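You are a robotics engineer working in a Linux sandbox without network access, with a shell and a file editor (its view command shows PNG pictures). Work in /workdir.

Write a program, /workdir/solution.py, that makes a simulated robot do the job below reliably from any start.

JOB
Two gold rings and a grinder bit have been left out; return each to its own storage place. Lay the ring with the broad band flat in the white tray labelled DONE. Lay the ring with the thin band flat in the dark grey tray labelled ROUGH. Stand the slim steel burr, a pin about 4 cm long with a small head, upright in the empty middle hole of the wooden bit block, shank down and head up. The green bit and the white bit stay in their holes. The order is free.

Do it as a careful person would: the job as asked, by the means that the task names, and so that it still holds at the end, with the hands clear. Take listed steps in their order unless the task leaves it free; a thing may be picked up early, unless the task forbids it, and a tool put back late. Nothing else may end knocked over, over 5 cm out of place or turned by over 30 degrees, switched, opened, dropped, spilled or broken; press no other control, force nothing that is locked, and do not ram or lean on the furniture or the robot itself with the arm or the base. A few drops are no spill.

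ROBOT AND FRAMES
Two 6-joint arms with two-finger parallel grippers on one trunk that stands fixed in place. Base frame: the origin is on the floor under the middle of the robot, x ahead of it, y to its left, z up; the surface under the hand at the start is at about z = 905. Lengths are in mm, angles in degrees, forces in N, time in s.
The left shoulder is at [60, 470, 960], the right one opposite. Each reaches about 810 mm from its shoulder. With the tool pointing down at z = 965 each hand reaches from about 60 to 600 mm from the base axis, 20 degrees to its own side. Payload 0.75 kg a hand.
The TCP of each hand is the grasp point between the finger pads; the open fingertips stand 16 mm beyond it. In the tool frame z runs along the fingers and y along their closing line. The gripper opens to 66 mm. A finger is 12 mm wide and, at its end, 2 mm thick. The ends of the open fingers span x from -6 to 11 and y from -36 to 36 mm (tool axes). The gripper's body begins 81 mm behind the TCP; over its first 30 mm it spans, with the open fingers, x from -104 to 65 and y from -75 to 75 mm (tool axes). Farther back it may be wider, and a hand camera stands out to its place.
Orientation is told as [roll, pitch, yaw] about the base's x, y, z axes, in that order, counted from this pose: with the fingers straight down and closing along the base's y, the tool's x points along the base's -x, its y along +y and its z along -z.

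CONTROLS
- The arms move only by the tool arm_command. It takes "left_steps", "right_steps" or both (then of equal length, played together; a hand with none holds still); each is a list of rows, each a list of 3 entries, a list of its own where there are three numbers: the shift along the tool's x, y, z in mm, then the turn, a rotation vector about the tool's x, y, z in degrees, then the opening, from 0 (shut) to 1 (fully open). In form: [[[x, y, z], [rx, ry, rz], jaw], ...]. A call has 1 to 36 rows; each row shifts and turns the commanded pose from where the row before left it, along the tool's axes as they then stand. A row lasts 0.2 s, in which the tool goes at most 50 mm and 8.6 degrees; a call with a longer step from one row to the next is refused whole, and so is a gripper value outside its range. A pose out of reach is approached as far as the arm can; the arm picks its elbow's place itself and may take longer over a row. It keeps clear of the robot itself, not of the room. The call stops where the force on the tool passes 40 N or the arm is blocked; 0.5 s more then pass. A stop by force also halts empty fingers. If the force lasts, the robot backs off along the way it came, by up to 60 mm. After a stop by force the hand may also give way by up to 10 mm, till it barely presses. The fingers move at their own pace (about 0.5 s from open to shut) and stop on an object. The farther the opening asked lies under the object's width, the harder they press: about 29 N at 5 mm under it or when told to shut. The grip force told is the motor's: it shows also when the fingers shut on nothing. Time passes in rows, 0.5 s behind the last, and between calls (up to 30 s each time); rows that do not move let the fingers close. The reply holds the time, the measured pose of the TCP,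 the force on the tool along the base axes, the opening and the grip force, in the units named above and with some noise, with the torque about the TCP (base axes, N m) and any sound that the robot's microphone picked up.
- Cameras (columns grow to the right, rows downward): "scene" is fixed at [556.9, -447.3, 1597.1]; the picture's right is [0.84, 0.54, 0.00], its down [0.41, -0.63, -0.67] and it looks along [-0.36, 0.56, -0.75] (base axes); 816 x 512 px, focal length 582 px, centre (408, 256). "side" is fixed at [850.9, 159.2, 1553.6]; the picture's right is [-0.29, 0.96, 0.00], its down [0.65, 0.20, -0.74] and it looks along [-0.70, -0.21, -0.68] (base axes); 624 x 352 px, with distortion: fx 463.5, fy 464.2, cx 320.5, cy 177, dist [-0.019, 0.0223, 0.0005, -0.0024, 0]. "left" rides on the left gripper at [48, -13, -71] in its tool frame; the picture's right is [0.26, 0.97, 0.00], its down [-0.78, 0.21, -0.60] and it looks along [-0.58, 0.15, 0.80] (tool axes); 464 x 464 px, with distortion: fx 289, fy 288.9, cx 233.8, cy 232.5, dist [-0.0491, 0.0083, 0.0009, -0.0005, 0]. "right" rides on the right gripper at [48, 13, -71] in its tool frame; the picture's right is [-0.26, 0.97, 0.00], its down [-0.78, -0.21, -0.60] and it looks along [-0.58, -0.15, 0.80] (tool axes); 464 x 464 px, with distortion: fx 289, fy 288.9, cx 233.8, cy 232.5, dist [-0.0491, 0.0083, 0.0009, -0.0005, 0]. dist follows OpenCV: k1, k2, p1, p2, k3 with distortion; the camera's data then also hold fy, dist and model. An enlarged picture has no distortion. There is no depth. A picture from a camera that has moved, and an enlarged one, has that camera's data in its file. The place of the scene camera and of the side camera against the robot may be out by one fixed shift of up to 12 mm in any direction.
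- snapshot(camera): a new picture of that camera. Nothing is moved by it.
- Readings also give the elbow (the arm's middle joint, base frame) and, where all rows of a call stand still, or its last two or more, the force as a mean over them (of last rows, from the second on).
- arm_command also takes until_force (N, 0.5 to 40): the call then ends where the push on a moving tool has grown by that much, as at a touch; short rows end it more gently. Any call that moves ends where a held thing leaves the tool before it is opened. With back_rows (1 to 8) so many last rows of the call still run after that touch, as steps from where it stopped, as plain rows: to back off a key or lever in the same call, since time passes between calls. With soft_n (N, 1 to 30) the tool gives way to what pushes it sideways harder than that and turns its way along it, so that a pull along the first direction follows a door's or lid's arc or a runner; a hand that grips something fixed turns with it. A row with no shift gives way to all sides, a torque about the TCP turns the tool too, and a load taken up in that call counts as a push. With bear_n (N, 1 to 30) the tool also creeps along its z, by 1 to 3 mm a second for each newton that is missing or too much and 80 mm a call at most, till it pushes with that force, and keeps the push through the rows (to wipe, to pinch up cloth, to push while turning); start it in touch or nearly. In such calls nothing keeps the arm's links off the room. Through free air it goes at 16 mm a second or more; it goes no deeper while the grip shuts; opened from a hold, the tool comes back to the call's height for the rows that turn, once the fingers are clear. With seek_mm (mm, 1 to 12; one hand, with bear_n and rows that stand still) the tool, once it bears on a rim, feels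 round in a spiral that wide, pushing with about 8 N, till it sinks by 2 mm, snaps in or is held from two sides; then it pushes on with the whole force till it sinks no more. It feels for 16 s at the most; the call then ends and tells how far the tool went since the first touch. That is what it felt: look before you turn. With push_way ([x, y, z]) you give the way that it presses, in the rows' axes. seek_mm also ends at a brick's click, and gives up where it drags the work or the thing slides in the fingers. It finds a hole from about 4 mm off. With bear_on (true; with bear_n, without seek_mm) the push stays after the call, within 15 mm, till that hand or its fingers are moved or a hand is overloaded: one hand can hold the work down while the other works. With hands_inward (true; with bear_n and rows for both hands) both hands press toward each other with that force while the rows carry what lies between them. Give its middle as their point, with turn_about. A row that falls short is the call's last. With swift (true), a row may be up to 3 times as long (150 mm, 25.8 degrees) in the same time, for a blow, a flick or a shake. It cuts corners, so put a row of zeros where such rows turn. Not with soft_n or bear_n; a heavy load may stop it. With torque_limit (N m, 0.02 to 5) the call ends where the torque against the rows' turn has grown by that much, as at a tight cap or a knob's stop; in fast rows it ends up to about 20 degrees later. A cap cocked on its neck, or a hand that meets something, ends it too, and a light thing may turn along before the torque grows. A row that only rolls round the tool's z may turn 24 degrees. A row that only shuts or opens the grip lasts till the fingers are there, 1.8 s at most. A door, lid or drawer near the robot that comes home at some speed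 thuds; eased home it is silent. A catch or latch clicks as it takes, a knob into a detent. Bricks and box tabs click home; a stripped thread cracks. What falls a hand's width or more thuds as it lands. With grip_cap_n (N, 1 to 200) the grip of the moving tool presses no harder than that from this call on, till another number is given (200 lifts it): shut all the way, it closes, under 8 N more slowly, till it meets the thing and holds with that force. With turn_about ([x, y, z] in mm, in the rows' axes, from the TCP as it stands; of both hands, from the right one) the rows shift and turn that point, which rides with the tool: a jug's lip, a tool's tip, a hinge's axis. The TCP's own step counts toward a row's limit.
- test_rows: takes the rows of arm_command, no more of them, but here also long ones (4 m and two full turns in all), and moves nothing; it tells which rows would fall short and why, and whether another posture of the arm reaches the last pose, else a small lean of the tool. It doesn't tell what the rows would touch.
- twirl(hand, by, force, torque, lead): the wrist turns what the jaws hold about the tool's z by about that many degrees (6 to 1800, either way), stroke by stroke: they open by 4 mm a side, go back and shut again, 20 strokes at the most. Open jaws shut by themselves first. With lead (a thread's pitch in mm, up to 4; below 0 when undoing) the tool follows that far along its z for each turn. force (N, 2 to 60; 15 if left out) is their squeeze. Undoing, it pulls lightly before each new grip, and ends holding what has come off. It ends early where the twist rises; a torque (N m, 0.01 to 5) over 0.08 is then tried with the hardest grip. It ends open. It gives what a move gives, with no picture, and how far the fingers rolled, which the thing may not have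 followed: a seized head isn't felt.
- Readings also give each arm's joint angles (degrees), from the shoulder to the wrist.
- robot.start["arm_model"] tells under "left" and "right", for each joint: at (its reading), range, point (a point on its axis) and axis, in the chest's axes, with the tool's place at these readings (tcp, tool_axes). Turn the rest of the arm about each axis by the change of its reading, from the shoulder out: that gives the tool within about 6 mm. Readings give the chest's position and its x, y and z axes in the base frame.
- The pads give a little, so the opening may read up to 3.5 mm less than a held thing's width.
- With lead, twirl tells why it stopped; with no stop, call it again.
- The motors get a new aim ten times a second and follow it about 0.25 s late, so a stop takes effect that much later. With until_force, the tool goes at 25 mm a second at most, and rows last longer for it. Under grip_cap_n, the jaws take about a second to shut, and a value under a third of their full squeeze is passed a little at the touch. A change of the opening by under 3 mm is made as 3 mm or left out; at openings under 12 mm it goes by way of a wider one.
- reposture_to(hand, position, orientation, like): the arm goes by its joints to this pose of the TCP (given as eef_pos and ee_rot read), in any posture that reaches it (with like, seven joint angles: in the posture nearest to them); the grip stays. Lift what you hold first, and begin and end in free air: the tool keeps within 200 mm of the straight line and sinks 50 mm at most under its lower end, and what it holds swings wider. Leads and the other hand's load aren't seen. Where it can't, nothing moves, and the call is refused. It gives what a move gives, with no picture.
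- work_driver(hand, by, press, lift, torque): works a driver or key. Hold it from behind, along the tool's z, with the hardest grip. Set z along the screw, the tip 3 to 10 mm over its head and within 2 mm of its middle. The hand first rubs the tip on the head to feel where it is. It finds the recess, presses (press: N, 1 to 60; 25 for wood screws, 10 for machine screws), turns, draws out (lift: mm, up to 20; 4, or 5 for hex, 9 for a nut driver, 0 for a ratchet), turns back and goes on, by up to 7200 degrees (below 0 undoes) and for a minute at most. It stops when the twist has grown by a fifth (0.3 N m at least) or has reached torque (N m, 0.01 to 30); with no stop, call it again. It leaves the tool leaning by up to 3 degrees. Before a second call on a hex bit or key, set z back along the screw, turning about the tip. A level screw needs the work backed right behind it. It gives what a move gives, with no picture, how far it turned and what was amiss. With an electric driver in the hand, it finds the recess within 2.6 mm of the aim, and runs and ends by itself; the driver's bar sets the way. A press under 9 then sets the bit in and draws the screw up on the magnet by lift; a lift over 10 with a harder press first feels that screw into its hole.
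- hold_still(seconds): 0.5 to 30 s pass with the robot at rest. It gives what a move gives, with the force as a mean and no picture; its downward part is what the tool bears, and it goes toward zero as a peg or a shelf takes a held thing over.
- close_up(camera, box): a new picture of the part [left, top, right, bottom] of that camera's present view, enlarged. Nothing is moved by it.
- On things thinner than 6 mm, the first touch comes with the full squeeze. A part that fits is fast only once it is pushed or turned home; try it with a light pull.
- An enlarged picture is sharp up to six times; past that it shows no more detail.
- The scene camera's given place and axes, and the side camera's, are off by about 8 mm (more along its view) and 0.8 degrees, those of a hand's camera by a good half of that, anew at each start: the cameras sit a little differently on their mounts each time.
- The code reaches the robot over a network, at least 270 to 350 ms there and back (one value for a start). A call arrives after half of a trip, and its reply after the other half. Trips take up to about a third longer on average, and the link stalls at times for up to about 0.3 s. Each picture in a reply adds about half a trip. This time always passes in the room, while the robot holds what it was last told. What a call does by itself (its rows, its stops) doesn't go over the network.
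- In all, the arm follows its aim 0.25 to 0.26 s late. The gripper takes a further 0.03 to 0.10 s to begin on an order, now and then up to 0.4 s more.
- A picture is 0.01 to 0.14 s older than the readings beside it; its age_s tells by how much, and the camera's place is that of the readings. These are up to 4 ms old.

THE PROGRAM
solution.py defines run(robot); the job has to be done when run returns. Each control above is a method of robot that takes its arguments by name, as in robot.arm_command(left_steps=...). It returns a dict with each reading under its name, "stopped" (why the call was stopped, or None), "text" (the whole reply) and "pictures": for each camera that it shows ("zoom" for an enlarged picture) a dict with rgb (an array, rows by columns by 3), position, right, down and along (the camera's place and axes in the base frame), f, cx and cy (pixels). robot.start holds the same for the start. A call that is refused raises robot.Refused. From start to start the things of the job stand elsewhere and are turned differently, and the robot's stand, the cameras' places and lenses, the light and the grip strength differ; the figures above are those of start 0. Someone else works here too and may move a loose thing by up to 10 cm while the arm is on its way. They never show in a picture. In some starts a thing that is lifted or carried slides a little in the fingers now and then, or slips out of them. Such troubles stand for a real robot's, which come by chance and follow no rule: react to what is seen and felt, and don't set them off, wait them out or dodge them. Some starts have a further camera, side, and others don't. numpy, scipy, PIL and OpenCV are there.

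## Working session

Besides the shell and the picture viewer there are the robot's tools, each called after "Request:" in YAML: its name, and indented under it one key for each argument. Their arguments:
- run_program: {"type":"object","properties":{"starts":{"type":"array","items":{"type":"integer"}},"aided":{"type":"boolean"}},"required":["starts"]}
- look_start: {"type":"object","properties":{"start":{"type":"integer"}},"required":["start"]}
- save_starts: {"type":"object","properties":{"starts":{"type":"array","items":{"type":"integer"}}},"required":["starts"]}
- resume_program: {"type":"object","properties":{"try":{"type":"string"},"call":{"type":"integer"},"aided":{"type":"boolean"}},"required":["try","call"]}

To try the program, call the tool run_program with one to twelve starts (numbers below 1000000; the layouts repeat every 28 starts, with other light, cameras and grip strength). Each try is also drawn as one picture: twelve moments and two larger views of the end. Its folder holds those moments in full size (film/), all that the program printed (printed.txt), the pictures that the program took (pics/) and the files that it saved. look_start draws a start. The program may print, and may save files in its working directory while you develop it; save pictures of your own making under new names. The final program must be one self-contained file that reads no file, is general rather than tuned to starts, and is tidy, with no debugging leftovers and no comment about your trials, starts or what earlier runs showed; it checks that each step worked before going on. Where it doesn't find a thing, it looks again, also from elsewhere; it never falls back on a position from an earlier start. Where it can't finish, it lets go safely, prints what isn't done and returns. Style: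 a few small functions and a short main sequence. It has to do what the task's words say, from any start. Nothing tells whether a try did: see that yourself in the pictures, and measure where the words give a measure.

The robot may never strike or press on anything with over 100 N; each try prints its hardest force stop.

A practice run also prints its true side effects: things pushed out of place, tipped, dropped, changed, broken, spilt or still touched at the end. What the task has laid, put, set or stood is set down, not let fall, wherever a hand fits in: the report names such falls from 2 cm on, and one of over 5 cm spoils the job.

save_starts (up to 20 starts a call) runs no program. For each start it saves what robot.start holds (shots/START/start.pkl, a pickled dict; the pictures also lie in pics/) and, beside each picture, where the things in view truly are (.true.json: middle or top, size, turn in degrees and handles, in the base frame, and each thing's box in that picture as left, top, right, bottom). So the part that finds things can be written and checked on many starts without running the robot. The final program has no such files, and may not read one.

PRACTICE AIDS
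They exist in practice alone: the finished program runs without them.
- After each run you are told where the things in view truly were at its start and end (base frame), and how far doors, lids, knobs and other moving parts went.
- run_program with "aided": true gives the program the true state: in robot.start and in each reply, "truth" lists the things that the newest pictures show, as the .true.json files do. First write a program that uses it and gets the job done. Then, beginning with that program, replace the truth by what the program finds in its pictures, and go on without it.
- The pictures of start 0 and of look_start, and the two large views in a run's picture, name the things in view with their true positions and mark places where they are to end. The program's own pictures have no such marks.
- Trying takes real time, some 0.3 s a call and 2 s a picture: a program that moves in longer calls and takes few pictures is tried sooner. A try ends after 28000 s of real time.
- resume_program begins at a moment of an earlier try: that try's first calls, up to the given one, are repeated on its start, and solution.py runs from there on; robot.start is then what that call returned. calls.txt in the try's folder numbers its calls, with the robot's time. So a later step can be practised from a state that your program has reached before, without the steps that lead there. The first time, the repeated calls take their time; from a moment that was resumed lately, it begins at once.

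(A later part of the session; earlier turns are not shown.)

Request:
run_program:
  starts: [8,9,2,3,7,11,15,21,24,26]
  aided: true

```text
start 8: the program ran to its end; ended at 300 s after 165 calls; force stops 0; side effects: none; picture: runs/017_start8/film.png
truly, at the start (base frame, mm): broad cast ring middle [254.0, 128.0, 908.0], turned 66.0 degrees; white ring tray top [412.0, 274.0, 908.0], turned 86.0 degrees; rough ring middle [299.0, 10.0, 907.0], turned 64.0 degrees; grey ring tray top [411.0, -31.0, 908.0], turned -90.0 degrees; steel burr bit middle [339.0, -150.0, 908.0], turned 90.0 degrees; bit block middle hole top [435.0, -250.0, 915.0], turned -5.0 degrees; grey ring tray middle [411.0, -31.0, 913.0], turned -90.0 degrees; green rubber point middle [406.0, -249.0, 936.0], turned -5.0 degrees; white ring tray middle [412.0, 274.0, 913.0], turned 86.0 degrees; wooden bit block middle [435.0, -250.0, 915.0], turned -5.0 degrees; white felt bob middle [465.0, -252.0, 935.0], turned -5.0 degrees; wooden ring stick middle [518.0, 10.0, 916.0], turned 94.0 degrees; blow gun trigger middle [522.0, -263.0, 914.0], turned to -0.0 degrees (shut 0.0, open 14.0); blue blow gun middle [546.0, -235.0, 914.0], turned 90.0 degrees; red rouge bar middle [600.0, -60.0, 916.0], turned 100.0 degrees; yellow polishing cloth middle [602.0, 152.0, 906.0], its own corners [[690.0, 68.0, 906.0], [686.0, 235.0, 907.0], [519.0, 233.0, 908.0], [522.0, 67.0, 906.0]], 100% lying open
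truly, at the end (base frame, mm): broad cast ring middle [412.0, 273.0, 912.0], turned 106.0 degrees; white ring tray top [413.0, 274.0, 908.0], turned 86.0 degrees; rough ring middle [405.0, -41.0, 911.0], turned 53.0 degrees; grey ring tray top [410.0, -30.0, 908.0], turned -90.0 degrees; steel burr bit middle [434.0, -247.0, 934.0], turned 147.0 degrees; bit block middle hole top [433.0, -248.0, 915.0], turned -5.0 degrees; green rubber point middle [405.0, -247.0, 935.0], turned -5.0 degrees; white ring tray middle [413.0, 274.0, 913.0], turned 86.0 degrees; wooden bit block middle [433.0, -248.0, 915.0], turned -5.0 degrees; white felt bob middle [463.0, -251.0, 935.0], turned -5.0 degrees; bench scale tare button middle [534.0, 475.0, 924.0], slid to -0.0 (shut 0.0, open 2.0); blow gun trigger middle [522.0, -263.0, 914.0], turned to -0.0 degrees (shut 0.0, open 14.0); blue blow gun middle [546.0, -235.0, 914.0], turned 90.0 degrees; red air cock middle [558.0, -570.0, 967.0], turned to 90.0 degrees (shut 0.0, open 90.0); lot card middle [380.0, 710.0, 905.0], turned -94.0 degrees; blue blow gun hose middle [618.0, -348.0, 910.0]
truly, parts that move: blow gun trigger turns from 0 (shut) to 14 (open) degrees: -0 at the start, -0 to -0 on the way, -0 at the end; bench scale tare button slides from 0 (shut) to 2 (open) mm: -0 at the start, -0 to -0 on the way, -0 at the end; press ram slides from 0 (shut) to 42 (open) mm: 0 at the start, 0 to 0 on the way, 0 at the end; red air cock turns from 0 (shut) to 90 (open) degrees: 90 at the start, 90 to 90 on the way, 90 at the end

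start 9: the program ran to its end; ended at 596 s after 323 calls; force stops 0; side effects: none; picture: runs/017_start9/film.png
truly, at the start (base frame, mm): broad cast ring middle [271.0, 143.0, 908.0], turned 139.0 degrees; white ring tray top [393.0, 359.0, 908.0], turned -97.0 degrees; rough ring middle [283.0, 11.0, 907.0], turned 174.0 degrees; grey ring tray top [401.0, 149.0, 908.0], turned 148.0 degrees; steel burr bit middle [339.0, -50.0, 908.0], turned 90.0 degrees; bit block middle hole top [414.0, -149.0, 915.0], turned -76.0 degrees; green rubber point middle [406.0, -121.0, 936.0], turned -76.0 degrees; white felt bob middle [421.0, -178.0, 935.0], turned -76.0 degrees; wooden bit block middle [414.0, -149.0, 915.0], turned -76.0 degrees; grey ring tray middle [401.0, 149.0, 913.0], turned 148.0 degrees; white ring tray middle [393.0, 359.0, 913.0], turned -97.0 degrees; blow gun trigger middle [522.0, -163.0, 914.0], turned to -0.0 degrees (shut 0.0, open 14.0); wooden ring stick middle [518.0, 110.0, 916.0], turned 94.0 degrees; blue blow gun middle [546.0, -135.0, 914.0], turned 90.0 degrees; red rouge bar middle [600.0, 40.0, 916.0], turned 100.0 degrees; yellow polishing cloth middle [602.0, 252.0, 906.0], its own corners [[690.0, 168.0, 906.0], [686.0, 335.0, 907.0], [519.0, 333.0, 908.0], [522.0, 167.0, 906.0]], 100% lying open
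truly, at the end (base frame, mm): broad cast ring middle [390.0, 352.0, 912.0], turned -161.0 degrees; white ring tray top [390.0, 354.0, 908.0], turned -97.0 degrees; rough ring middle [398.0, 142.0, 911.0], turned -170.0 degrees; grey ring tray top [401.0, 149.0, 908.0], turned 148.0 degrees; steel burr bit middle [322.0, -50.0, 907.0], turned -37.0 degrees; bit block middle hole top [414.0, -149.0, 915.0], turned -76.0 degrees; white ring tray middle [390.0, 354.0, 913.0], turned -97.0 degrees; white felt bob middle [421.0, -178.0, 935.0], turned -76.0 degrees; grey ring tray middle [401.0, 149.0, 913.0], turned 148.0 degrees; red air cock middle [558.0, -470.0, 967.0], turned to 90.0 degrees (shut 0.0, open 90.0); wooden bit block middle [414.0, -149.0, 915.0], turned -76.0 degrees; green rubber point middle [406.0, -121.0, 936.0], turned -76.0 degrees; bench scale tare button middle [534.0, 575.0, 924.0], slid to -0.0 (shut 0.0, open 2.0); blow gun trigger middle [522.0, -163.0, 914.0], turned to -0.0 degrees (shut 0.0, open 14.0); blue blow gun middle [546.0, -135.0, 914.0], turned 90.0 degrees; yellow polishing cloth middle [602.0, 252.0, 906.0], its own corners [[690.0, 168.0, 906.0], [686.0, 335.0, 907.0], [519.0, 333.0, 908.0], [522.0, 167.0, 906.0]], 100% lying open
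truly, parts that move: blow gun trigger turns from 0 (shut) to 14 (open) degrees: -0 at the start, -0 to -0 on the way, -0 at the end; bench scale tare button slides from 0 (shut) to 2 (open) mm: -0 at the start, -0 to -0 on the way, -0 at the end; press ram slides from 0 (shut) to 42 (open) mm: 0 at the start, 0 to 0 on the way, 0 at the end; red air cock turns from 0 (shut) to 90 (open) degrees: 90 at the start, 90 to 90 on the way, 90 at the end
Not done: the burr does not stand in the block.

start 2: the program ran to its end; ended at 544 s after 311 calls; force stops 0; side effects: none; picture: runs/017_start2/film.png
truly, at the start (base frame, mm): broad cast ring middle [287.0, 134.0, 908.0], turned -30.0 degrees; white ring tray top [487.0, 205.0, 908.0], turned -76.0 degrees; rough ring middle [289.0, 19.0, 907.0], turned -142.0 degrees; grey ring tray top [424.0, -54.0, 908.0], turned 31.0 degrees; steel burr bit middle [389.0, -150.0, 908.0], turned 90.0 degrees; bit block middle hole top [501.0, -272.0, 915.0], turned -170.0 degrees; grey ring tray middle [424.0, -54.0, 913.0], turned 31.0 degrees; white felt bob middle [472.0, -277.0, 935.0], turned -170.0 degrees; white ring tray middle [487.0, 205.0, 913.0], turned -76.0 degrees; wooden bit block middle [501.0, -272.0, 915.0], turned -170.0 degrees; green rubber point middle [530.0, -266.0, 936.0], turned -170.0 degrees; wooden ring stick middle [568.0, 10.0, 916.0], turned 94.0 degrees; blow gun trigger middle [572.0, -263.0, 914.0], turned to -0.0 degrees (shut 0.0, open 14.0); blue blow gun middle [596.0, -235.0, 914.0], turned 90.0 degrees; red rouge bar middle [650.0, -60.0, 916.0], turned 100.0 degrees; yellow polishing cloth middle [652.0, 153.0, 906.0], its own corners [[740.0, 68.0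, 906.0], [736.0, 236.0, 907.0], [569.0, 234.0, 908.0], [572.0, 67.0, 906.0]], 100% lying open
truly, at the end (base frame, mm): broad cast ring middle [487.0, 200.0, 912.0], turned -1.0 degrees; white ring tray top [487.0, 205.0, 908.0], turned -76.0 degrees; rough ring middle [423.0, -56.0, 911.0], turned -113.0 degrees; grey ring tray top [425.0, -51.0, 908.0], turned 30.0 degrees; steel burr bit middle [503.0, -271.0, 934.0], turned 179.0 degrees; bit block middle hole top [501.0, -270.0, 915.0], turned -171.0 degrees; white felt bob middle [472.0, -275.0, 935.0], turned -171.0 degrees; wooden bit block middle [501.0, -270.0, 915.0], turned -171.0 degrees; green rubber point middle [529.0, -264.0, 935.0], turned -170.0 degrees; white ring tray middle [487.0, 205.0, 913.0], turned -76.0 degrees; blow gun trigger middle [572.0, -263.0, 914.0], turned to -0.0 degrees (shut 0.0, open 14.0); bench scale tare button middle [584.0, 475.0, 924.0], slid to -0.0 (shut 0.0, open 2.0); blue blow gun middle [596.0, -235.0, 914.0], turned 90.0 degrees; grey ring tray middle [425.0, -51.0, 913.0], turned 30.0 degrees; red air cock middle [608.0, -570.0, 967.0], turned to 90.0 degrees (shut 0.0, open 90.0); lot card middle [430.0, 710.0, 905.0], turned -94.0 degrees
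truly, parts that move: blow gun trigger turns from 0 (shut) to 14 (open) degrees: -0 at the start, -0 to -0 on the way, -0 at the end; bench scale tare button slides from 0 (shut) to 2 (open) mm: -0 at the start, -0 to -0 on the way, -0 at the end; red air cock turns from 0 (shut) to 90 (open) degrees: 90 at the start, 90 to 90 on the way, 90 at the end; press ram slides from 0 (shut) to 42 (open) mm: 0 at the start, 0 to 0 on the way, 0 at the end

start 3: the program ran to its end; ended at 334 s after 178 calls; force stops 0; side effects: none; picture: runs/017_start3/film.png
truly, at the start (base frame, mm): broad cast ring middle [277.0, 172.0, 908.0], turned 135.0 degrees; white ring tray top [394.0, 268.0, 908.0], turned 50.0 degrees; rough ring middle [293.0, 95.0, 907.0], turned -40.0 degrees; grey ring tray top [402.0, 56.0, 908.0], turned -70.0 degrees; steel burr bit middle [339.0, -50.0, 908.0], turned 90.0 degrees; bit block middle hole top [443.0, -194.0, 915.0], turned -20.0 degrees; white ring tray middle [394.0, 268.0, 913.0], turned 50.0 degrees; grey ring tray middle [402.0, 56.0, 913.0], turned -70.0 degrees; green rubber point middle [415.0, -185.0, 936.0], turned -20.0 degrees; wooden bit block middle [443.0, -194.0, 915.0], turned -20.0 degrees; white felt bob middle [471.0, -204.0, 935.0], turned -20.0 degrees; wooden ring stick middle [518.0, 110.0, 916.0], turned 94.0 degrees; blow gun trigger middle [522.0, -163.0, 914.0], turned to -0.0 degrees (shut 0.0, open 14.0); blue blow gun middle [546.0, -135.0, 914.0], turned 90.0 degrees; yellow polishing cloth middle [602.0, 252.0, 906.0], its own corners [[690.0, 168.0, 906.0], [686.0, 335.0, 907.0], [519.0, 333.0, 908.0], [522.0, 167.0, 906.0]], 100% lying open; red rouge bar middle [600.0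, 40.0, 916.0], turned 100.0 degrees
truly, at the end (base frame, mm): broad cast ring middle [391.0, 267.0, 912.0], turned 162.0 degrees; white ring tray top [392.0, 265.0, 908.0], turned 50.0 degrees; rough ring middle [403.0, 55.0, 911.0], turned -31.0 degrees; grey ring tray top [401.0, 56.0, 908.0], turned -70.0 degrees; steel burr bit middle [444.0, -194.0, 934.0], turned 96.0 degrees; bit block middle hole top [442.0, -195.0, 915.0], turned -20.0 degrees; white ring tray middle [392.0, 265.0, 913.0], turned 50.0 degrees; green rubber point middle [415.0, -186.0, 936.0], turned -20.0 degrees; white felt bob middle [470.0, -205.0, 935.0], turned -20.0 degrees; wooden bit block middle [442.0, -195.0, 915.0], turned -20.0 degrees; red air cock middle [558.0, -470.0, 967.0], turned to 90.0 degrees (shut 0.0, open 90.0); bench scale tare button middle [534.0, 575.0, 924.0], slid to -0.0 (shut 0.0, open 2.0); blow gun trigger middle [522.0, -163.0, 914.0], turned to -0.0 degrees (shut 0.0, open 14.0); blue blow gun middle [546.0, -135.0, 914.0], turned 90.0 degrees; grey ring tray middle [401.0, 56.0, 913.0], turned -70.0 degrees; vice jaw middle [232.0, -770.0, 975.0], slid to -0.0 (shut 0.0, open 80.0)
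truly, parts that move: blow gun trigger turns from 0 (shut) to 14 (open) degrees: -0 at the start, -0 to -0 on the way, -0 at the end; bench scale tare button slides from 0 (shut) to 2 (open) mm: -0 at the start, -0 to -0 on the way, -0 at the end; red air cock turns from 0 (shut) to 90 (open) degrees: 90 at the start, 90 to 90 on the way, 90 at the end; vice jaw slides from 0 (shut) to 80 (open) mm: -0 at the start, -0 to -0 on the way, -0 at the end; cotton polishing mop turns from 0 (shut) to 360 (open) degrees: 0 at the start, 0 to 0 on the way, 0 at the end; press ram slides from 0 (shut) to 42 (open) mm: 0 at the start, 0 to 0 on the way, 0 at the end

start 7: the program ran to its end; ended at 569 s after 317 calls; force stops 0; side effects: none; picture: runs/017_start7/film.png
truly, at the start (base frame, mm): broad cast ring middle [274.0, 124.0, 908.0], turned -82.0 degrees; white ring tray top [403.0, 293.0, 908.0], turned 138.0 degrees; rough ring middle [364.0, -15.0, 907.0], turned -164.0 degrees; grey ring tray top [440.0, 0.0, 908.0], turned 90.0 degrees; steel burr bit middle [339.0, -100.0, 908.0], turned 90.0 degrees; bit block middle hole top [314.0, -254.0, 915.0], turned 33.0 degrees; white felt bob middle [339.0, -238.0, 935.0], turned 33.0 degrees; green rubber point middle [290.0, -271.0, 936.0], turned 33.0 degrees; wooden bit block middle [314.0, -254.0, 915.0], turned 33.0 degrees; grey ring tray middle [440.0, 0.0, 913.0], turned 90.0 degrees; white ring tray middle [403.0, 293.0, 913.0], turned 138.0 degrees; wooden ring stick middle [518.0, 60.0, 916.0], turned 94.0 degrees; blow gun trigger middle [522.0, -213.0, 914.0], turned to -0.0 degrees (shut 0.0, open 14.0); blue blow gun middle [546.0, -185.0, 914.0], turned 90.0 degrees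; red rouge bar middle [600.0, -10.0, 916.0], turned 100.0 degrees; yellow polishing cloth middle [602.0, 202.0, 906.0], its own corners [[690.0, 118.0, 906.0], [686.0, 285.0, 907.0], [519.0, 283.0, 908.0], [522.0, 117.0, 906.0]], 100% lying open
truly, at the end (base frame, mm): broad cast ring middle [402.0, 298.0, 912.0], turned -49.0 degrees; white ring tray top [403.0, 293.0, 908.0], turned 138.0 degrees; rough ring middle [443.0, 8.0, 911.0], turned 174.0 degrees; grey ring tray top [440.0, 0.0, 908.0], turned 90.0 degrees; steel burr bit middle [318.0, -252.0, 941.0], turned 59.0 degrees; bit block middle hole top [317.0, -252.0, 915.0], turned 32.0 degrees; green rubber point middle [291.0, -270.0, 935.0], turned 24.0 degrees; white felt bob middle [342.0, -238.0, 935.0], turned 22.0 degrees; wooden bit block middle [317.0, -252.0, 915.0], turned 32.0 degrees; white ring tray middle [403.0, 293.0, 913.0], turned 138.0 degrees; red air cock middle [558.0, -520.0, 967.0], turned to 90.0 degrees (shut 0.0, open 90.0); bench scale tare button middle [534.0, 525.0, 924.0], slid to -0.0 (shut 0.0, open 2.0); blow gun trigger middle [522.0, -213.0, 914.0], turned to -0.0 degrees (shut 0.0, open 14.0); blue blow gun middle [546.0, -185.0, 914.0], turned 90.0 degrees; blue blow gun hose middle [618.0, -298.0, 910.0]; yellow polishing cloth middle [602.0, 202.0, 906.0], its own corners [[690.0, 118.0, 906.0], [686.0, 285.0, 907.0], [519.0, 283.0, 908.0], [522.0, 117.0, 906.0]], 100% lying open
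truly, parts that move: blow gun trigger turns from 0 (shut) to 14 (open) degrees: -0 at the start, -0 to -0 on the way, -0 at the end; bench scale tare button slides from 0 (shut) to 2 (open) mm: -0 at the start, -0 to -0 on the way, -0 at the end; red air cock turns from 0 (shut) to 90 (open) degrees: 90 at the start, 90 to 90 on the way, 90 at the end; press ram slides from 0 (shut) to 42 (open) mm: 0 at the start, 0 to 0 on the way, 0 at the end
Not done: the burr does not stand in the block.

start 11: the program ran to its end; ended at 328 s after 181 calls; force stops 0; side effects: none; picture: runs/017_start11/film.png
truly, at the start (base frame, mm): broad cast ring middle [435.0, 101.0, 908.0], turned -15.0 degrees; white ring tray top [380.0, 277.0, 908.0], turned -44.0 degrees; rough ring middle [293.0, 84.0, 907.0], turned -54.0 degrees; grey ring tray top [398.0, -4.0, 908.0], turned 94.0 degrees; steel burr bit middle [339.0, -100.0, 908.0], turned 90.0 degrees; bit block middle hole top [446.0, -287.0, 915.0], turned 91.0 degrees; grey ring tray middle [398.0, -4.0, 913.0], turned 94.0 degrees; white ring tray middle [380.0, 277.0, 913.0], turned -44.0 degrees; white felt bob middle [446.0, -257.0, 935.0], turned 91.0 degrees; wooden bit block middle [446.0, -287.0, 915.0], turned 91.0 degrees; green rubber point middle [448.0, -316.0, 936.0], turned 91.0 degrees; wooden ring stick middle [518.0, 60.0, 916.0], turned 94.0 degrees; blow gun trigger middle [522.0, -213.0, 914.0], turned to -0.0 degrees (shut 0.0, open 14.0); blue blow gun middle [546.0, -185.0, 914.0], turned 90.0 degrees; red rouge bar middle [600.0, -10.0, 916.0], turned 100.0 degrees; yellow polishing cloth middle [602.0, 203.0, 906.0], its own corners [[690.0, 118.0, 906.0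], [686.0, 286.0, 907.0], [519.0, 284.0, 908.0], [522.0, 117.0, 906.0]], 100% lying open
truly, at the end (base frame, mm): broad cast ring middle [375.0, 278.0, 912.0], turned 44.0 degrees; white ring tray top [378.0, 273.0, 908.0], turned -44.0 degrees; rough ring middle [402.0, -1.0, 911.0], turned -53.0 degrees; grey ring tray top [398.0, -3.0, 908.0], turned 94.0 degrees; steel burr bit middle [443.0, -283.0, 934.0], turned 108.0 degrees; bit block middle hole top [444.0, -284.0, 915.0], turned 91.0 degrees; white ring tray middle [378.0, 273.0, 913.0], turned -44.0 degrees; green rubber point middle [446.0, -312.0, 935.0], turned 93.0 degrees; white felt bob middle [444.0, -255.0, 935.0], turned 91.0 degrees; wooden bit block middle [444.0, -284.0, 915.0], turned 91.0 degrees; red air cock middle [558.0, -520.0, 967.0], turned to 90.0 degrees (shut 0.0, open 90.0); bench scale tare button middle [534.0, 525.0, 924.0], slid to -0.0 (shut 0.0, open 2.0); blow gun trigger middle [522.0, -213.0, 914.0], turned to -0.0 degrees (shut 0.0, open 14.0); blue blow gun middle [546.0, -185.0, 914.0], turned 90.0 degrees; blue blow gun hose middle [618.0, -298.0, 910.0]; yellow polishing cloth middle [602.0, 203.0, 906.0], its own corners [[690.0, 118.0, 906.0], [686.0, 286.0, 907.0], [519.0, 284.0, 908.0], [522.0, 117.0, 906.0]], 100% lying open
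truly, parts that move: blow gun trigger turns from 0 (shut) to 14 (open) degrees: -0 at the start, -0 to -0 on the way, -0 at the end; bench scale tare button slides from 0 (shut) to 2 (open) mm: -0 at the start, -0 to -0 on the way, -0 at the end; red air cock turns from 0 (shut) to 90 (open) degrees: 90 at the start, 90 to 90 on the way, 90 at the end; press ram slides from 0 (shut) to 42 (open) mm: 0 at the start, 0 to 0 on the way, 0 at the end

start 15: the program ran to its end; ended at 312 s after 175 calls; force stops 0; side effects: none; picture: runs/017_start15/film.png
truly, at the start (base frame, mm): broad cast ring middle [245.0, 136.0, 908.0], turned 37.0 degrees; white ring tray top [356.0, 177.0, 908.0], turned 41.0 degrees; rough ring middle [231.0, 41.0, 907.0], turned -134.0 degrees; grey ring tray top [361.0, -5.0, 908.0], turned -55.0 degrees; steel burr bit middle [339.0, -150.0, 908.0], turned 90.0 degrees; bit block middle hole top [396.0, -266.0, 915.0], turned -177.0 degrees; white felt bob middle [366.0, -267.0, 935.0], turned -178.0 degrees; white ring tray middle [356.0, 177.0, 913.0], turned 41.0 degrees; green rubber point middle [425.0, -264.0, 936.0], turned -177.0 degrees; wooden bit block middle [396.0, -266.0, 915.0], turned -177.0 degrees; grey ring tray middle [361.0, -5.0, 913.0], turned -55.0 degrees; blow gun trigger middle [522.0, -263.0, 914.0], turned to -0.0 degrees (shut 0.0, open 14.0); blue blow gun middle [546.0, -235.0, 914.0], turned 90.0 degrees; wooden ring stick middle [518.0, 10.0, 916.0], turned 94.0 degrees; red rouge bar middle [600.0, -60.0, 916.0], turned 100.0 degrees; yellow polishing cloth middle [602.0, 152.0, 906.0], its own corners [[690.0, 68.0, 906.0], [686.0, 235.0, 907.0], [519.0, 233.0, 908.0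], [522.0, 67.0, 906.0]], 100% lying open
truly, at the end (base frame, mm): broad cast ring middle [357.0, 176.0, 912.0], turned 52.0 degrees; white ring tray top [354.0, 175.0, 908.0], turned 41.0 degrees; rough ring middle [359.0, -3.0, 911.0], turned -166.0 degrees; grey ring tray top [361.0, -5.0, 908.0], turned -55.0 degrees; steel burr bit middle [395.0, -265.0, 934.0], turned 171.0 degrees; bit block middle hole top [396.0, -265.0, 915.0], turned -178.0 degrees; white felt bob middle [366.0, -267.0, 935.0], turned -178.0 degrees; wooden bit block middle [396.0, -265.0, 915.0], turned -178.0 degrees; green rubber point middle [425.0, -263.0, 936.0], turned -178.0 degrees; white ring tray middle [354.0, 175.0, 913.0], turned 41.0 degrees; bench scale tare button middle [534.0, 475.0, 924.0], slid to -0.0 (shut 0.0, open 2.0); blow gun trigger middle [522.0, -263.0, 914.0], turned to -0.0 degrees (shut 0.0, open 14.0); blue blow gun middle [546.0, -235.0, 914.0], turned 90.0 degrees; red air cock middle [558.0, -570.0, 967.0], turned to 90.0 degrees (shut 0.0, open 90.0); lot card middle [380.0, 710.0, 905.0], turned -94.0 degrees; blue blow gun hose middle [618.0, -348.0, 910.0]
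truly, parts that move: blow gun trigger turns from 0 (shut) to 14 (open) degrees: -0 at the start, -0 to -0 on the way, -0 at the end; bench scale tare button slides from 0 (shut) to 2 (open) mm: -0 at the start, -0 to -0 on the way, -0 at the end; red air cock turns from 0 (shut) to 90 (open) degrees: 90 at the start, 90 to 90 on the way, 90 at the end

start 21: the program ran to its end; ended at 536 s after 306 calls; force stops 0; side effects: none; picture: runs/017_start21/film.png
truly, at the start (base frame, mm): broad cast ring middle [357.0, 114.0, 908.0], turned 63.0 degrees; white ring tray top [449.0, 196.0, 908.0], turned 177.0 degrees; rough ring middle [309.0, -63.0, 907.0], turned -166.0 degrees; grey ring tray top [431.0, -37.0, 908.0], turned 137.0 degrees; steel burr bit middle [389.0, -150.0, 908.0], turned 90.0 degrees; bit block middle hole top [513.0, -332.0, 915.0], turned -129.0 degrees; grey ring tray middle [431.0, -37.0, 913.0], turned 137.0 degrees; white ring tray middle [449.0, 196.0, 913.0], turned 177.0 degrees; wooden ring stick middle [568.0, 10.0, 916.0], turned 94.0 degrees; green rubber point middle [530.0, -309.0, 936.0], turned -129.0 degrees; white felt bob middle [494.0, -355.0, 935.0], turned -129.0 degrees; wooden bit block middle [513.0, -332.0, 915.0], turned -129.0 degrees; blow gun trigger middle [572.0, -263.0, 914.0], turned to -0.0 degrees (shut 0.0, open 14.0); blue blow gun middle [596.0, -235.0, 914.0], turned 90.0 degrees; yellow polishing cloth middle [652.0, 153.0, 906.0], its own corners [[740.0, 68.0, 906.0], [736.0, 236.0, 907.0], [569.0, 234.0, 908.0], [572.0, 67.0, 906.0]], 100% lying open; red rouge bar middle [650.0, -60.0, 916.0], turned 100.0 degrees
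truly, at the end (base frame, mm): broad cast ring middle [449.0, 193.0, 912.0], turned 74.0 degrees; white ring tray top [449.0, 195.0, 908.0], turned 177.0 degrees; rough ring middle [419.0, -44.0, 911.0], turned -175.0 degrees; grey ring tray top [429.0, -35.0, 908.0], turned 137.0 degrees; steel burr bit middle [515.0, -330.0, 934.0], turned -28.0 degrees; bit block middle hole top [515.0, -332.0, 915.0], turned -129.0 degrees; white felt bob middle [496.0, -355.0, 935.0], turned -129.0 degrees; wooden bit block middle [515.0, -332.0, 915.0], turned -129.0 degrees; green rubber point middle [532.0, -309.0, 936.0], turned -129.0 degrees; white ring tray middle [449.0, 195.0, 913.0], turned 177.0 degrees; blow gun trigger middle [572.0, -263.0, 914.0], turned to -0.0 degrees (shut 0.0, open 14.0); blue blow gun middle [596.0, -235.0, 914.0], turned 90.0 degrees; red air cock middle [608.0, -570.0, 967.0], turned to 90.0 degrees (shut 0.0, open 90.0); grey ring tray middle [429.0, -35.0, 913.0], turned 137.0 degrees; blue blow gun hose middle [668.0, -348.0, 910.0]
truly, parts that move: blow gun trigger turns from 0 (shut) to 14 (open) degrees: -0 at the start, -0 to -0 on the way, -0 at the end; bench scale tare button slides from 0 (shut) to 2 (open) mm: -0 at the start, -0 to -0 on the way, -0 at the end; red air cock turns from 0 (shut) to 90 (open) degrees: 90 at the start, 90 to 90 on the way, 90 at the end

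start 24: the program ran to its end; ended at 471 s after 253 calls; force stops 0; side effects: none; picture: runs/017_start24/film.png
truly, at the start (base frame, mm): broad cast ring middle [305.0, 89.0, 908.0], turned -13.0 degrees; white ring tray top [418.0, 236.0, 908.0], turned -127.0 degrees; rough ring middle [393.0, 31.0, 907.0], turned 79.0 degrees; grey ring tray top [462.0, 49.0, 908.0], turned -85.0 degrees; steel burr bit middle [389.0, -50.0, 908.0], turned 90.0 degrees; bit block middle hole top [496.0, -103.0, 915.0], turned -99.0 degrees; white felt bob middle [491.0, -133.0, 935.0], turned -99.0 degrees; green rubber point middle [499.0, -74.0, 936.0], turned -99.0 degrees; white ring tray middle [418.0, 236.0, 913.0], turned -127.0 degrees; grey ring tray middle [462.0, 49.0, 913.0], turned -85.0 degrees; wooden bit block middle [496.0, -103.0, 915.0], turned -99.0 degrees; blow gun trigger middle [572.0, -163.0, 914.0], turned to -0.0 degrees (shut 0.0, open 14.0); wooden ring stick middle [568.0, 110.0, 916.0], turned 94.0 degrees; blue blow gun middle [596.0, -135.0, 914.0], turned 90.0 degrees; red rouge bar middle [650.0, 40.0, 916.0], turned 100.0 degrees
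truly, at the end (base frame, mm): broad cast ring middle [418.0, 230.0, 912.0], turned 12.0 degrees; white ring tray top [415.0, 232.0, 908.0], turned -127.0 degrees; rough ring middle [461.0, 42.0, 911.0], turned 34.0 degrees; grey ring tray top [462.0, 49.0, 908.0], turned -85.0 degrees; steel burr bit middle [498.0, -101.0, 934.0], turned 44.0 degrees; bit block middle hole top [498.0, -102.0, 915.0], turned -99.0 degrees; white ring tray middle [415.0, 232.0, 913.0], turned -127.0 degrees; white felt bob middle [493.0, -131.0, 935.0], turned -99.0 degrees; red air cock middle [608.0, -470.0, 967.0], turned to 90.0 degrees (shut 0.0, open 90.0); vice jaw middle [282.0, -770.0, 975.0], slid to -0.0 (shut 0.0, open 80.0); wooden bit block middle [498.0, -102.0, 915.0], turned -99.0 degrees; bench scale tare button middle [584.0, 575.0, 924.0], slid to -0.0 (shut 0.0, open 2.0); vice screw bar middle [207.0, -770.0, 951.0], turned to -0.0 degrees (shut 0.0, open 200.0); green rubber point middle [501.0, -73.0, 936.0], turned -99.0 degrees; blow gun trigger middle [572.0, -163.0, 914.0], turned to -0.0 degrees (shut 0.0, open 14.0); grey ring tray middle [462.0, 49.0, 913.0], turned -85.0 degrees
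truly, parts that move: blow gun trigger turns from 0 (shut) to 14 (open) degrees: -0 at the start, -0 to -0 on the way, -0 at the end; bench scale tare button slides from 0 (shut) to 2 (open) mm: -0 at the start, -0 to -0 on the way, -0 at the end; red air cock turns from 0 (shut) to 90 (open) degrees: 90 at the start, 90 to 90 on the way, 90 at the end; vice jaw slides from 0 (shut) to 80 (open) mm: -0 at the start, -0 to -0 on the way, -0 at the end; vice screw bar turns from 0 (shut) to 200 (open) degrees: -0 at the start, -0 to -0 on the way, -0 at the end; cotton polishing mop turns from 0 (shut) to 360 (open) degrees: 0 at the start, 0 to 0 on the way, 0 at the end

start 26: the program ran to its end; ended at 334 s after 185 calls; force stops 0; side effects: none; picture: runs/017_start26/film.png
truly, at the start (base frame, mm): broad cast ring middle [319.0, 65.0, 908.0], turned 109.0 degrees; white ring tray top [292.0, 224.0, 908.0], turned -29.0 degrees; rough ring middle [232.0, 25.0, 907.0], turned -83.0 degrees; grey ring tray top [411.0, 1.0, 908.0], turned -82.0 degrees; steel burr bit middle [339.0, -100.0, 908.0], turned 90.0 degrees; bit block middle hole top [310.0, -219.0, 915.0], turned 107.0 degrees; white felt bob middle [301.0, -190.0, 935.0], turned 107.0 degrees; green rubber point middle [320.0, -246.0, 936.0], turned 107.0 degrees; wooden bit block middle [310.0, -219.0, 915.0], turned 107.0 degrees; white ring tray middle [292.0, 224.0, 913.0], turned -29.0 degrees; grey ring tray middle [411.0, 1.0, 913.0], turned -82.0 degrees; wooden ring stick middle [518.0, 60.0, 916.0], turned 94.0 degrees; blow gun trigger middle [522.0, -213.0, 914.0], turned to -0.0 degrees (shut 0.0, open 14.0); blue blow gun middle [546.0, -185.0, 914.0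], turned 90.0 degrees; red rouge bar middle [600.0, -10.0, 916.0], turned 100.0 degrees; yellow polishing cloth middle [602.0, 203.0, 906.0], its own corners [[690.0, 118.0, 906.0], [686.0, 286.0, 907.0], [519.0, 284.0, 908.0], [522.0, 117.0, 906.0]], 100% lying open
truly, at the end (base frame, mm): broad cast ring middle [290.0, 234.0, 912.0], turned 80.0 degrees; white ring tray top [295.0, 227.0, 908.0], turned -29.0 degrees; rough ring middle [411.0, 7.0, 911.0], turned -52.0 degrees; grey ring tray top [411.0, 1.0, 908.0], turned -82.0 degrees; steel burr bit middle [309.0, -219.0, 934.0], turned 108.0 degrees; bit block middle hole top [310.0, -220.0, 915.0], turned 107.0 degrees; green rubber point middle [320.0, -247.0, 935.0], turned 107.0 degrees; wooden bit block middle [310.0, -220.0, 915.0], turned 107.0 degrees; white felt bob middle [301.0, -191.0, 935.0], turned 107.0 degrees; white ring tray middle [295.0, 227.0, 913.0], turned -29.0 degrees; red air cock middle [558.0, -520.0, 967.0], turned to 90.0 degrees (shut 0.0, open 90.0); blow gun trigger middle [522.0, -213.0, 914.0], turned to -0.0 degrees (shut 0.0, open 14.0); bench scale tare button middle [534.0, 525.0, 924.0], slid to -0.0 (shut 0.0, open 2.0); blue blow gun middle [546.0, -185.0, 914.0], turned 90.0 degrees; blue blow gun hose middle [618.0, -298.0, 910.0]; yellow polishing cloth middle [602.0, 203.0, 906.0], its own corners [[690.0, 118.0, 906.0], [686.0, 286.0, 907.0], [519.0, 284.0, 908.0], [522.0, 117.0, 906.0]], 100% lying open
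truly, parts that move: blow gun trigger turns from 0 (shut) to 14 (open) degrees: -0 at the start, -0 to -0 on the way, -0 at the end; bench scale tare button slides from 0 (shut) to 2 (open) mm: -0 at the start, -0 to -0 on the way, -0 at the end; red air cock turns from 0 (shut) to 90 (open) degrees: 90 at the start, 90 to 90 on the way, 90 at the end
```

```bash
cd /workdir; cat > dev/brief.py <<'E'
import sys,re
for r in sys.argv[1:]:
    out=[]
    for l in open(r+'/log.txt'):
        l=l.strip()
        if l.startswith('JOB'): out.append('|')
        elif l.startswith('miss'): out.append('m')
        elif l.startswith('opening'): out.append('G'+l.split()[1])
        elif l.startswith('reposition'): out.append('R')
        elif l.startswith('peck'):
            m=re.search(r', (\d+)\)$',l); out.append('p'+(m.group(1) if m else ''))
        elif l.startswith('in '): out.append('IN')
        elif l.startswith('TROUBLE'): out.append('<'+l[8:60].split('([')[0]+'>')
        elif l.startswith(('STOP','NOTE','MOVED','MIS','Traceback','SURVEY')): out.append('{'+l[:110]+'}')
        elif l.startswith('real'): out.append(l[10:])
    print(r.split('start')[-1]+':',' '.join(out))
E
python3 dev/brief.py runs/017*
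```

```text
11: | m G20.0 | m G18.4 | R m G1.6 m G1.2 p2 IN 571 cpu 16
15: | m m m G20.2 | m G19.6 | m m G2.0 p1 p1 IN 508 cpu 10
2: | m m G19.5 | m G19.8 | R m G1.8 m m G1.8 p1 p1 p1 p1 p1 p1 p1 p1 p0 <the burr does not go into the hole > m m m G1.8 p2 IN 835 cpu 23
21: | m m G20.1 | m G18.6 | R m G1.9 m m G1.6 p5 p4 p4 p5 p4 p5 p5 p4 p4 <the burr does not go into the hole > m m m G1.9 p5 p5 IN 834 cpu 24
24: | m m G18.5 | m G20.2 | R m m G0.0 <the burr was not gripped > R m m m G1.5 m m m m m G1.3 p2 IN 689 cpu 21
26: | m G19.2 | m G18.5 | R m m G1.9 m m G1.9 p2 IN 525 cpu 16
3: | m G19.6 | m G19.8 | R m m G1.7 m G1.7 p4 IN 556 cpu 16
7: | m G19.7 | m m m G18.5 | R m G1.4 m m m G1.4 p178 {MOVED wooden bit block [313.0, -253.0, 915.0] [315.0, -253.0, 923.0]} p178 p178 <the block's empty hole is not in sight > m G1.9 p179 p179 p179 p179 p179 p179 IN <burr not seen > <burr not seen > <burr not seen > <burr not seen > 917 cpu 45
8: | m G18.6 | m m G18.6 | m m G1.5 p6 p6 IN 457 cpu 9
9: | m m G20.0 | m G19.6 | R m m G1.9 R m G0.0 <the burr was not gripped > R <burr not seen > R m m G1.9 R m G1.9 R m G1.9 R m m m m G1.9 959 cpu 51
```

```bash
cd /workdir; sed -n '/JOB the burr/,$p' runs/017_start7/log.txt | grep -v lags | head -24 | cut -c1-120; echo ====9; sed -n '/JOB the burr/,$p' runs/017_start9/log.txt | grep -E 'close burr|reposition' | cut -c1-120; echo ===2; grep -E 'heading|triang|peck|^  end' runs/017_start2/log.txt | head -22 | cut -c1-110; echo ===21;  grep -E 'heading|triang|peck' runs/017_start21/log.txt | cut -c1-110
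```

```text
JOB the burr does not stand in the block
  block hole 0.6 [-11.62  -9.64  20.  ]
  close burr 0.6 [341.4  -96.73 905.  ] 3.1
  reposition [341.4  -96.73 905.     3.07   0.  ] [ 340. -140.  905.  -20.    0.]
  sight burr 0.49 [339.92 -98.26 905.  ] 2.8
  sight burr 0.55 [338.86 -98.28 905.  ] 2.0
  miss [0.8  0.88 0.01] [0.   0.   0.07] -0.7156679928302765
  opening 1.4
  block hole 0.62 [-13.95 -10.01  20.  ]
  close burr 0.53 [ 340.21 -139.05  905.  ] 165.1
  sight burr 0.31 [ 338.04 -135.79  905.  ] 159.4
  sight burr 0.42 [ 337.03 -137.59  905.  ] 162.8
  miss [1.26 2.82 0.66] [ 0.    0.   -1.37] 3.408329129219055
  sight burr 0.42 [ 336.91 -137.81  905.  ] 162.6
  miss [1.56 1.54 0.16] [ 0.    0.   -0.69] -0.23754552751779556
  sight burr 0.41 [ 337.06 -137.8   905.  ] 162.6
  miss [1.05 0.22 0.44] [ 0.    0.   -0.85] 0.02723545767366886
  opening 1.4
  end [11.15 -0.42 10.23] 0.53
  heading 122.99999999999999 ahead 40.646343584467544 block 33.0
  hole [ 312.13 -255.89  925.  ] 0.92
  hole [ 313.3  -256.25  925.  ] 0.93
  end [11.22 -0.73 10.24] 0.52
  triang [ 311.13 -252.07  922.02] touch [ 305.19 -255.61  922.43]
====9
  close burr 0.48 [338.66 -37.23 905.  ] 0.5
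  reposition [338.66 -37.23 905.     0.54   0.  ] [ 340.  -20.  905. -100.    0.]
  close burr 0.38 [338.34 -23.18 905.  ] -98.1
  reposition [338.34 -23.18 905.    81.91   0.  ] [320. -20. 905.  80.   0.]
  close burr 0.37 [334.74 -26.45 905.  ] 81.8
  reposition [334.74 -26.45 905.    81.82   0.  ] [340. -20. 905. 160.   0.]
  close burr 0.36 [334.01 -29.03 905.  ] -97.9
  reposition [334.01 -29.03 905.    82.08   0.  ] [320. -20. 905.  60.   0.]
  close burr 0.36 [318.   -20.31 905.  ] -120.3
  reposition [318.   -20.31 905.    59.75   0.  ] [320. -40. 905.  60.   0.]
  close burr 0.35 [318.83 -41.86 905.  ] -120.9
  reposition [318.83 -41.86 905.    59.06   0.  ] [320. -40. 905.  60.   0.]
  close burr 0.48 [320.47 -37.51 905.  ] -120.8
  reposition [320.47 -37.51 905.    59.22   0.  ] [320. -40. 905.  60.   0.]
===2
  end [10.58 -0.28 10.44] 1.0
  heading 100.00000000000003 ahead 24.328996834417545 block -170.0
  end [10.63 -0.28 10.49] 0.89
  triang [ 500.61 -269.65  922.85] touch [ 493.52 -270.13  923.78]
  end [10.64 -0.24 10.51] 1.03
  peck 0.3 [ 0.72  0.   -1.49] ([502.0, -272.0, 942.0], 1)
  end [10.6  -0.19 10.48] 1.0
  peck 0.9 [ 0.4  -0.42  0.9 ] ([503.0, -270.0, 944.0], 1)
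  end [10.62 -0.29 10.48] 0.98
  peck -0.3 [-0.08 -0.45  0.23] ([503.0, -272.0, 944.0], 1)
  end [10.62 -0.23 10.49] 1.06
  peck 0.3 [0.83 0.21 0.86] ([502.0, -271.0, 945.0], 1)
  end [10.65 -0.29 10.5 ] 1.01
  peck 1.4 [ 1.6   0.22 -0.33] ([502.0, -271.0, 944.0], 1)
  end [10.67 -0.24 10.54] 0.99
  peck 0.6 [ 1.55  0.45 -1.38] ([502.0, -271.0, 943.0], 1)
  end [10.68 -0.28 10.53] 1.01
  peck -0.8 [ 0.   -0.55  0.65] ([503.0, -270.0, 944.0], 1)
  end [10.65 -0.22 10.52] 1.05
  peck 0.0 [ 0.15 -0.62  0.43] ([503.0, -271.0, 944.0], 1)
  end [10.65 -0.28 10.51] 0.98
  peck 1.0 [0.64 0.37 0.74] ([502.0, -271.0, 945.0], 0)
===21
  heading -39.0 ahead 17.161684438740263 block -129.0
  triang [ 513.21 -332.12  915.87] touch [ 514.06 -326.78  918.77]
  peck 0.3 [ 0.4   0.59 -2.56] ([511.0, -323.0, 944.0], 5)
  peck 0.9 [ 0.48 -0.29 -0.58] ([510.0, -324.0, 946.0], 4)
  peck -0.3 [-0.42 -0.04 -1.24] ([510.0, -324.0, 945.0], 4)
  peck 0.3 [ 0.26 -0.36 -1.88] ([511.0, -326.0, 944.0], 5)
  peck 1.4 [ 1.6  -0.66  0.22] ([512.0, -327.0, 946.0], 4)
  peck 0.6 [ 1.   -1.04 -1.02] ([512.0, -327.0, 945.0], 5)
  peck -0.8 [-0.71 -0.12 -1.19] ([512.0, -326.0, 944.0], 5)
  peck 0.0 [ 0.05 -0.26 -0.82] ([512.0, -327.0, 944.0], 4)
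  peck 1.0 [ 0.82 -0.2  -0.17] ([514.0, -329.0, 944.0], 4)
  heading -39.0 ahead 17.116620799607713 block -129.0
  triang [ 513.15 -331.95  916.67] touch [ 515.62 -327.35  916.17]
  peck 0.3 [ 0.44 -0.03 -0.11] ([515.0, -329.0, 944.0], 5)
  peck 0.9 [ 0.78 -0.66 -4.02] ([515.0, -330.0, 940.0], 5)
```

```bash
cd /workdir; for s in 21 24 2 9; do echo == $s; grep -E 'lags|opening|triang' runs/017_start$s/log.txt | head -26 | cut -c1-110 | tr -s ' ' | sed 's/lags //' | tr '\n' ';' | sed 's/opening \([0-9.]*\);/G\1\n/g; s/triang[^;]*;/TRI\n/g'; echo; done
```

```text
== 21
 [-0.3 -0.68 -1.65 1.04 -0.43 1.88]; [1.02 3.52 5.92]; G20.1
 [-1.48 -0.27 -2.55 0.36 2.25]; [ 0. 0.81 -0.56 1.23 3.74]; G18.6
 [-3.98 -1.69 0.81]; [ 0.11 1.3 0.62 -0.07 2.03 4.53]; G1.9
 [ 0. -0.29 -0.77 -1.16 -1.15 1.36 3.76]; [0.2 1.24 0.9 1.04 3.56]; [1.36 3.78 6.28]; G1.6
 [-1.14 -0.24 1.77]; TRI
 [-2.12 -1.2 -1.15 1.09 1.73 4.15]; [ 0.36 0.08 -0.21 -0.25 1.95 4.45]; [2.04 4.56 7. ]; [-0.6 1.42 3.94]; G1.9
 [ 0.48 -1.14 0.76 1.17 2.81]; TRI

== 24
 [-1.67 0.43 -0.06 -0.44 -1.72 0.49 -0.28 2.11]; [2.6 4.3 6.8]; G18.5
 [0.51 0.32 1.12 0.55 0.07 2.27 4.77]; [-0.3 4.2 2.41 -2.37 0.03 2.63]; G20.2
 [0.1 1.6 3.59 5.39]; [1.41 5.61 8.61]; [2.01 5.21 6.11 7.62]; G0.0
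 [1.8 2.8 2.61 4.02 2.72 4.93 6.64]; [0.8 3.7 3.2 4.91 5.42 7.91]; [0.5 2.3 2.41 2.51 5.73]; G1.5
 [-0.3 1.8 1.08 1.48 0.78 3.37]; [ 0.48 0.98 -1.1 -0.12 0.56 1.78 4.18]; [-0.84 1.34 3.74]; [-2.22 0.08 2.4 ]; [-1.9 -1.26 1.26 3.46]; [-1.84 -1.36 1.04 3.56]; G1.3
 [-0.82 -0.9 1.08 3. ]; TRI

== 2
 [ 0.12 1.62 0.76 -1.02 1.38 1. -0.76 -0.04 2.36]; [0.11 0.53 3.03 5.63]; G19.5
 [-3.77 -1.38 -4.84 -1.74 0.07]; [2.73 2.44 4.73 7.34]; G19.8
 [2.5 4.31 5.32 7.42]; [-0.49 -0.88 1.02 -0.15 0.65 1.55 4.05]; G1.8
 [ 0.72 0.34 0.45 0.07 -0.01 1.7 4.1 ]; [ 0.36 -0.01 0.33 0.74 0.42 1.92 4.44]; [0.98 3.1 5.53]; G1.8
 [-2.92 -0.62 0.87]; TRI
 [1. 0.78 1.73 0.67 0.76 2.1 4.5 ]; [-0.62 -1.05 -0.21 0.63 1.05 1.44 4.2 ]; [-0.62 1.13 3.65]; [0.58 0.97 3.05 5.67]; G1.8
 [0.22 0.42 0.66 2.46 4.38]; TRI

== 9
 [ 1.3 0.33 0.15 -0.04 0.27 0.69 0.01 0.93 3.44]; [2.48 4.78 7.19]; G20.0
 [1.01 2.13 1.04 1.15 2.57 2.78 4.79]; [-0.7 0.31 1.71 -0.25 0.46 2.96]; G19.6
 [-0.58 1.82 3.03 4.93]; [2.4 4.89 7.39]; [1.7 4.2 6.9]; G1.9
 [0.99 0.59 2.77 3.87 3.66 3.54 3.44 5.93]; [-0.49 0.42 1.43 4.13]; G0.0
 [ 0.12 0.33 -0.57 -0.63 -2.72 -2.52 0.39]; [-0.18 2.22 4.72]; G1.9
 [-1.69 -1.87 -1.16 -0.34 0.97 3.26]; [0.2 1.72 1.92 0.15 2.54 5.15]; G1.9
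 [ 1.4 -1.27 -0.27 -1.14 0.56 1.27 3.78]; [-1.3 -0.98 -0.77 1.54 1.25 3.75]; G1.9
 [-0.99 1.42 4.04]; [-3.36 -1.57 -1.57 0.75]; [ 1.8 -1.16 1.03 1.75 3.85]; [-0.58 -0.48 2.34 4.34];
```

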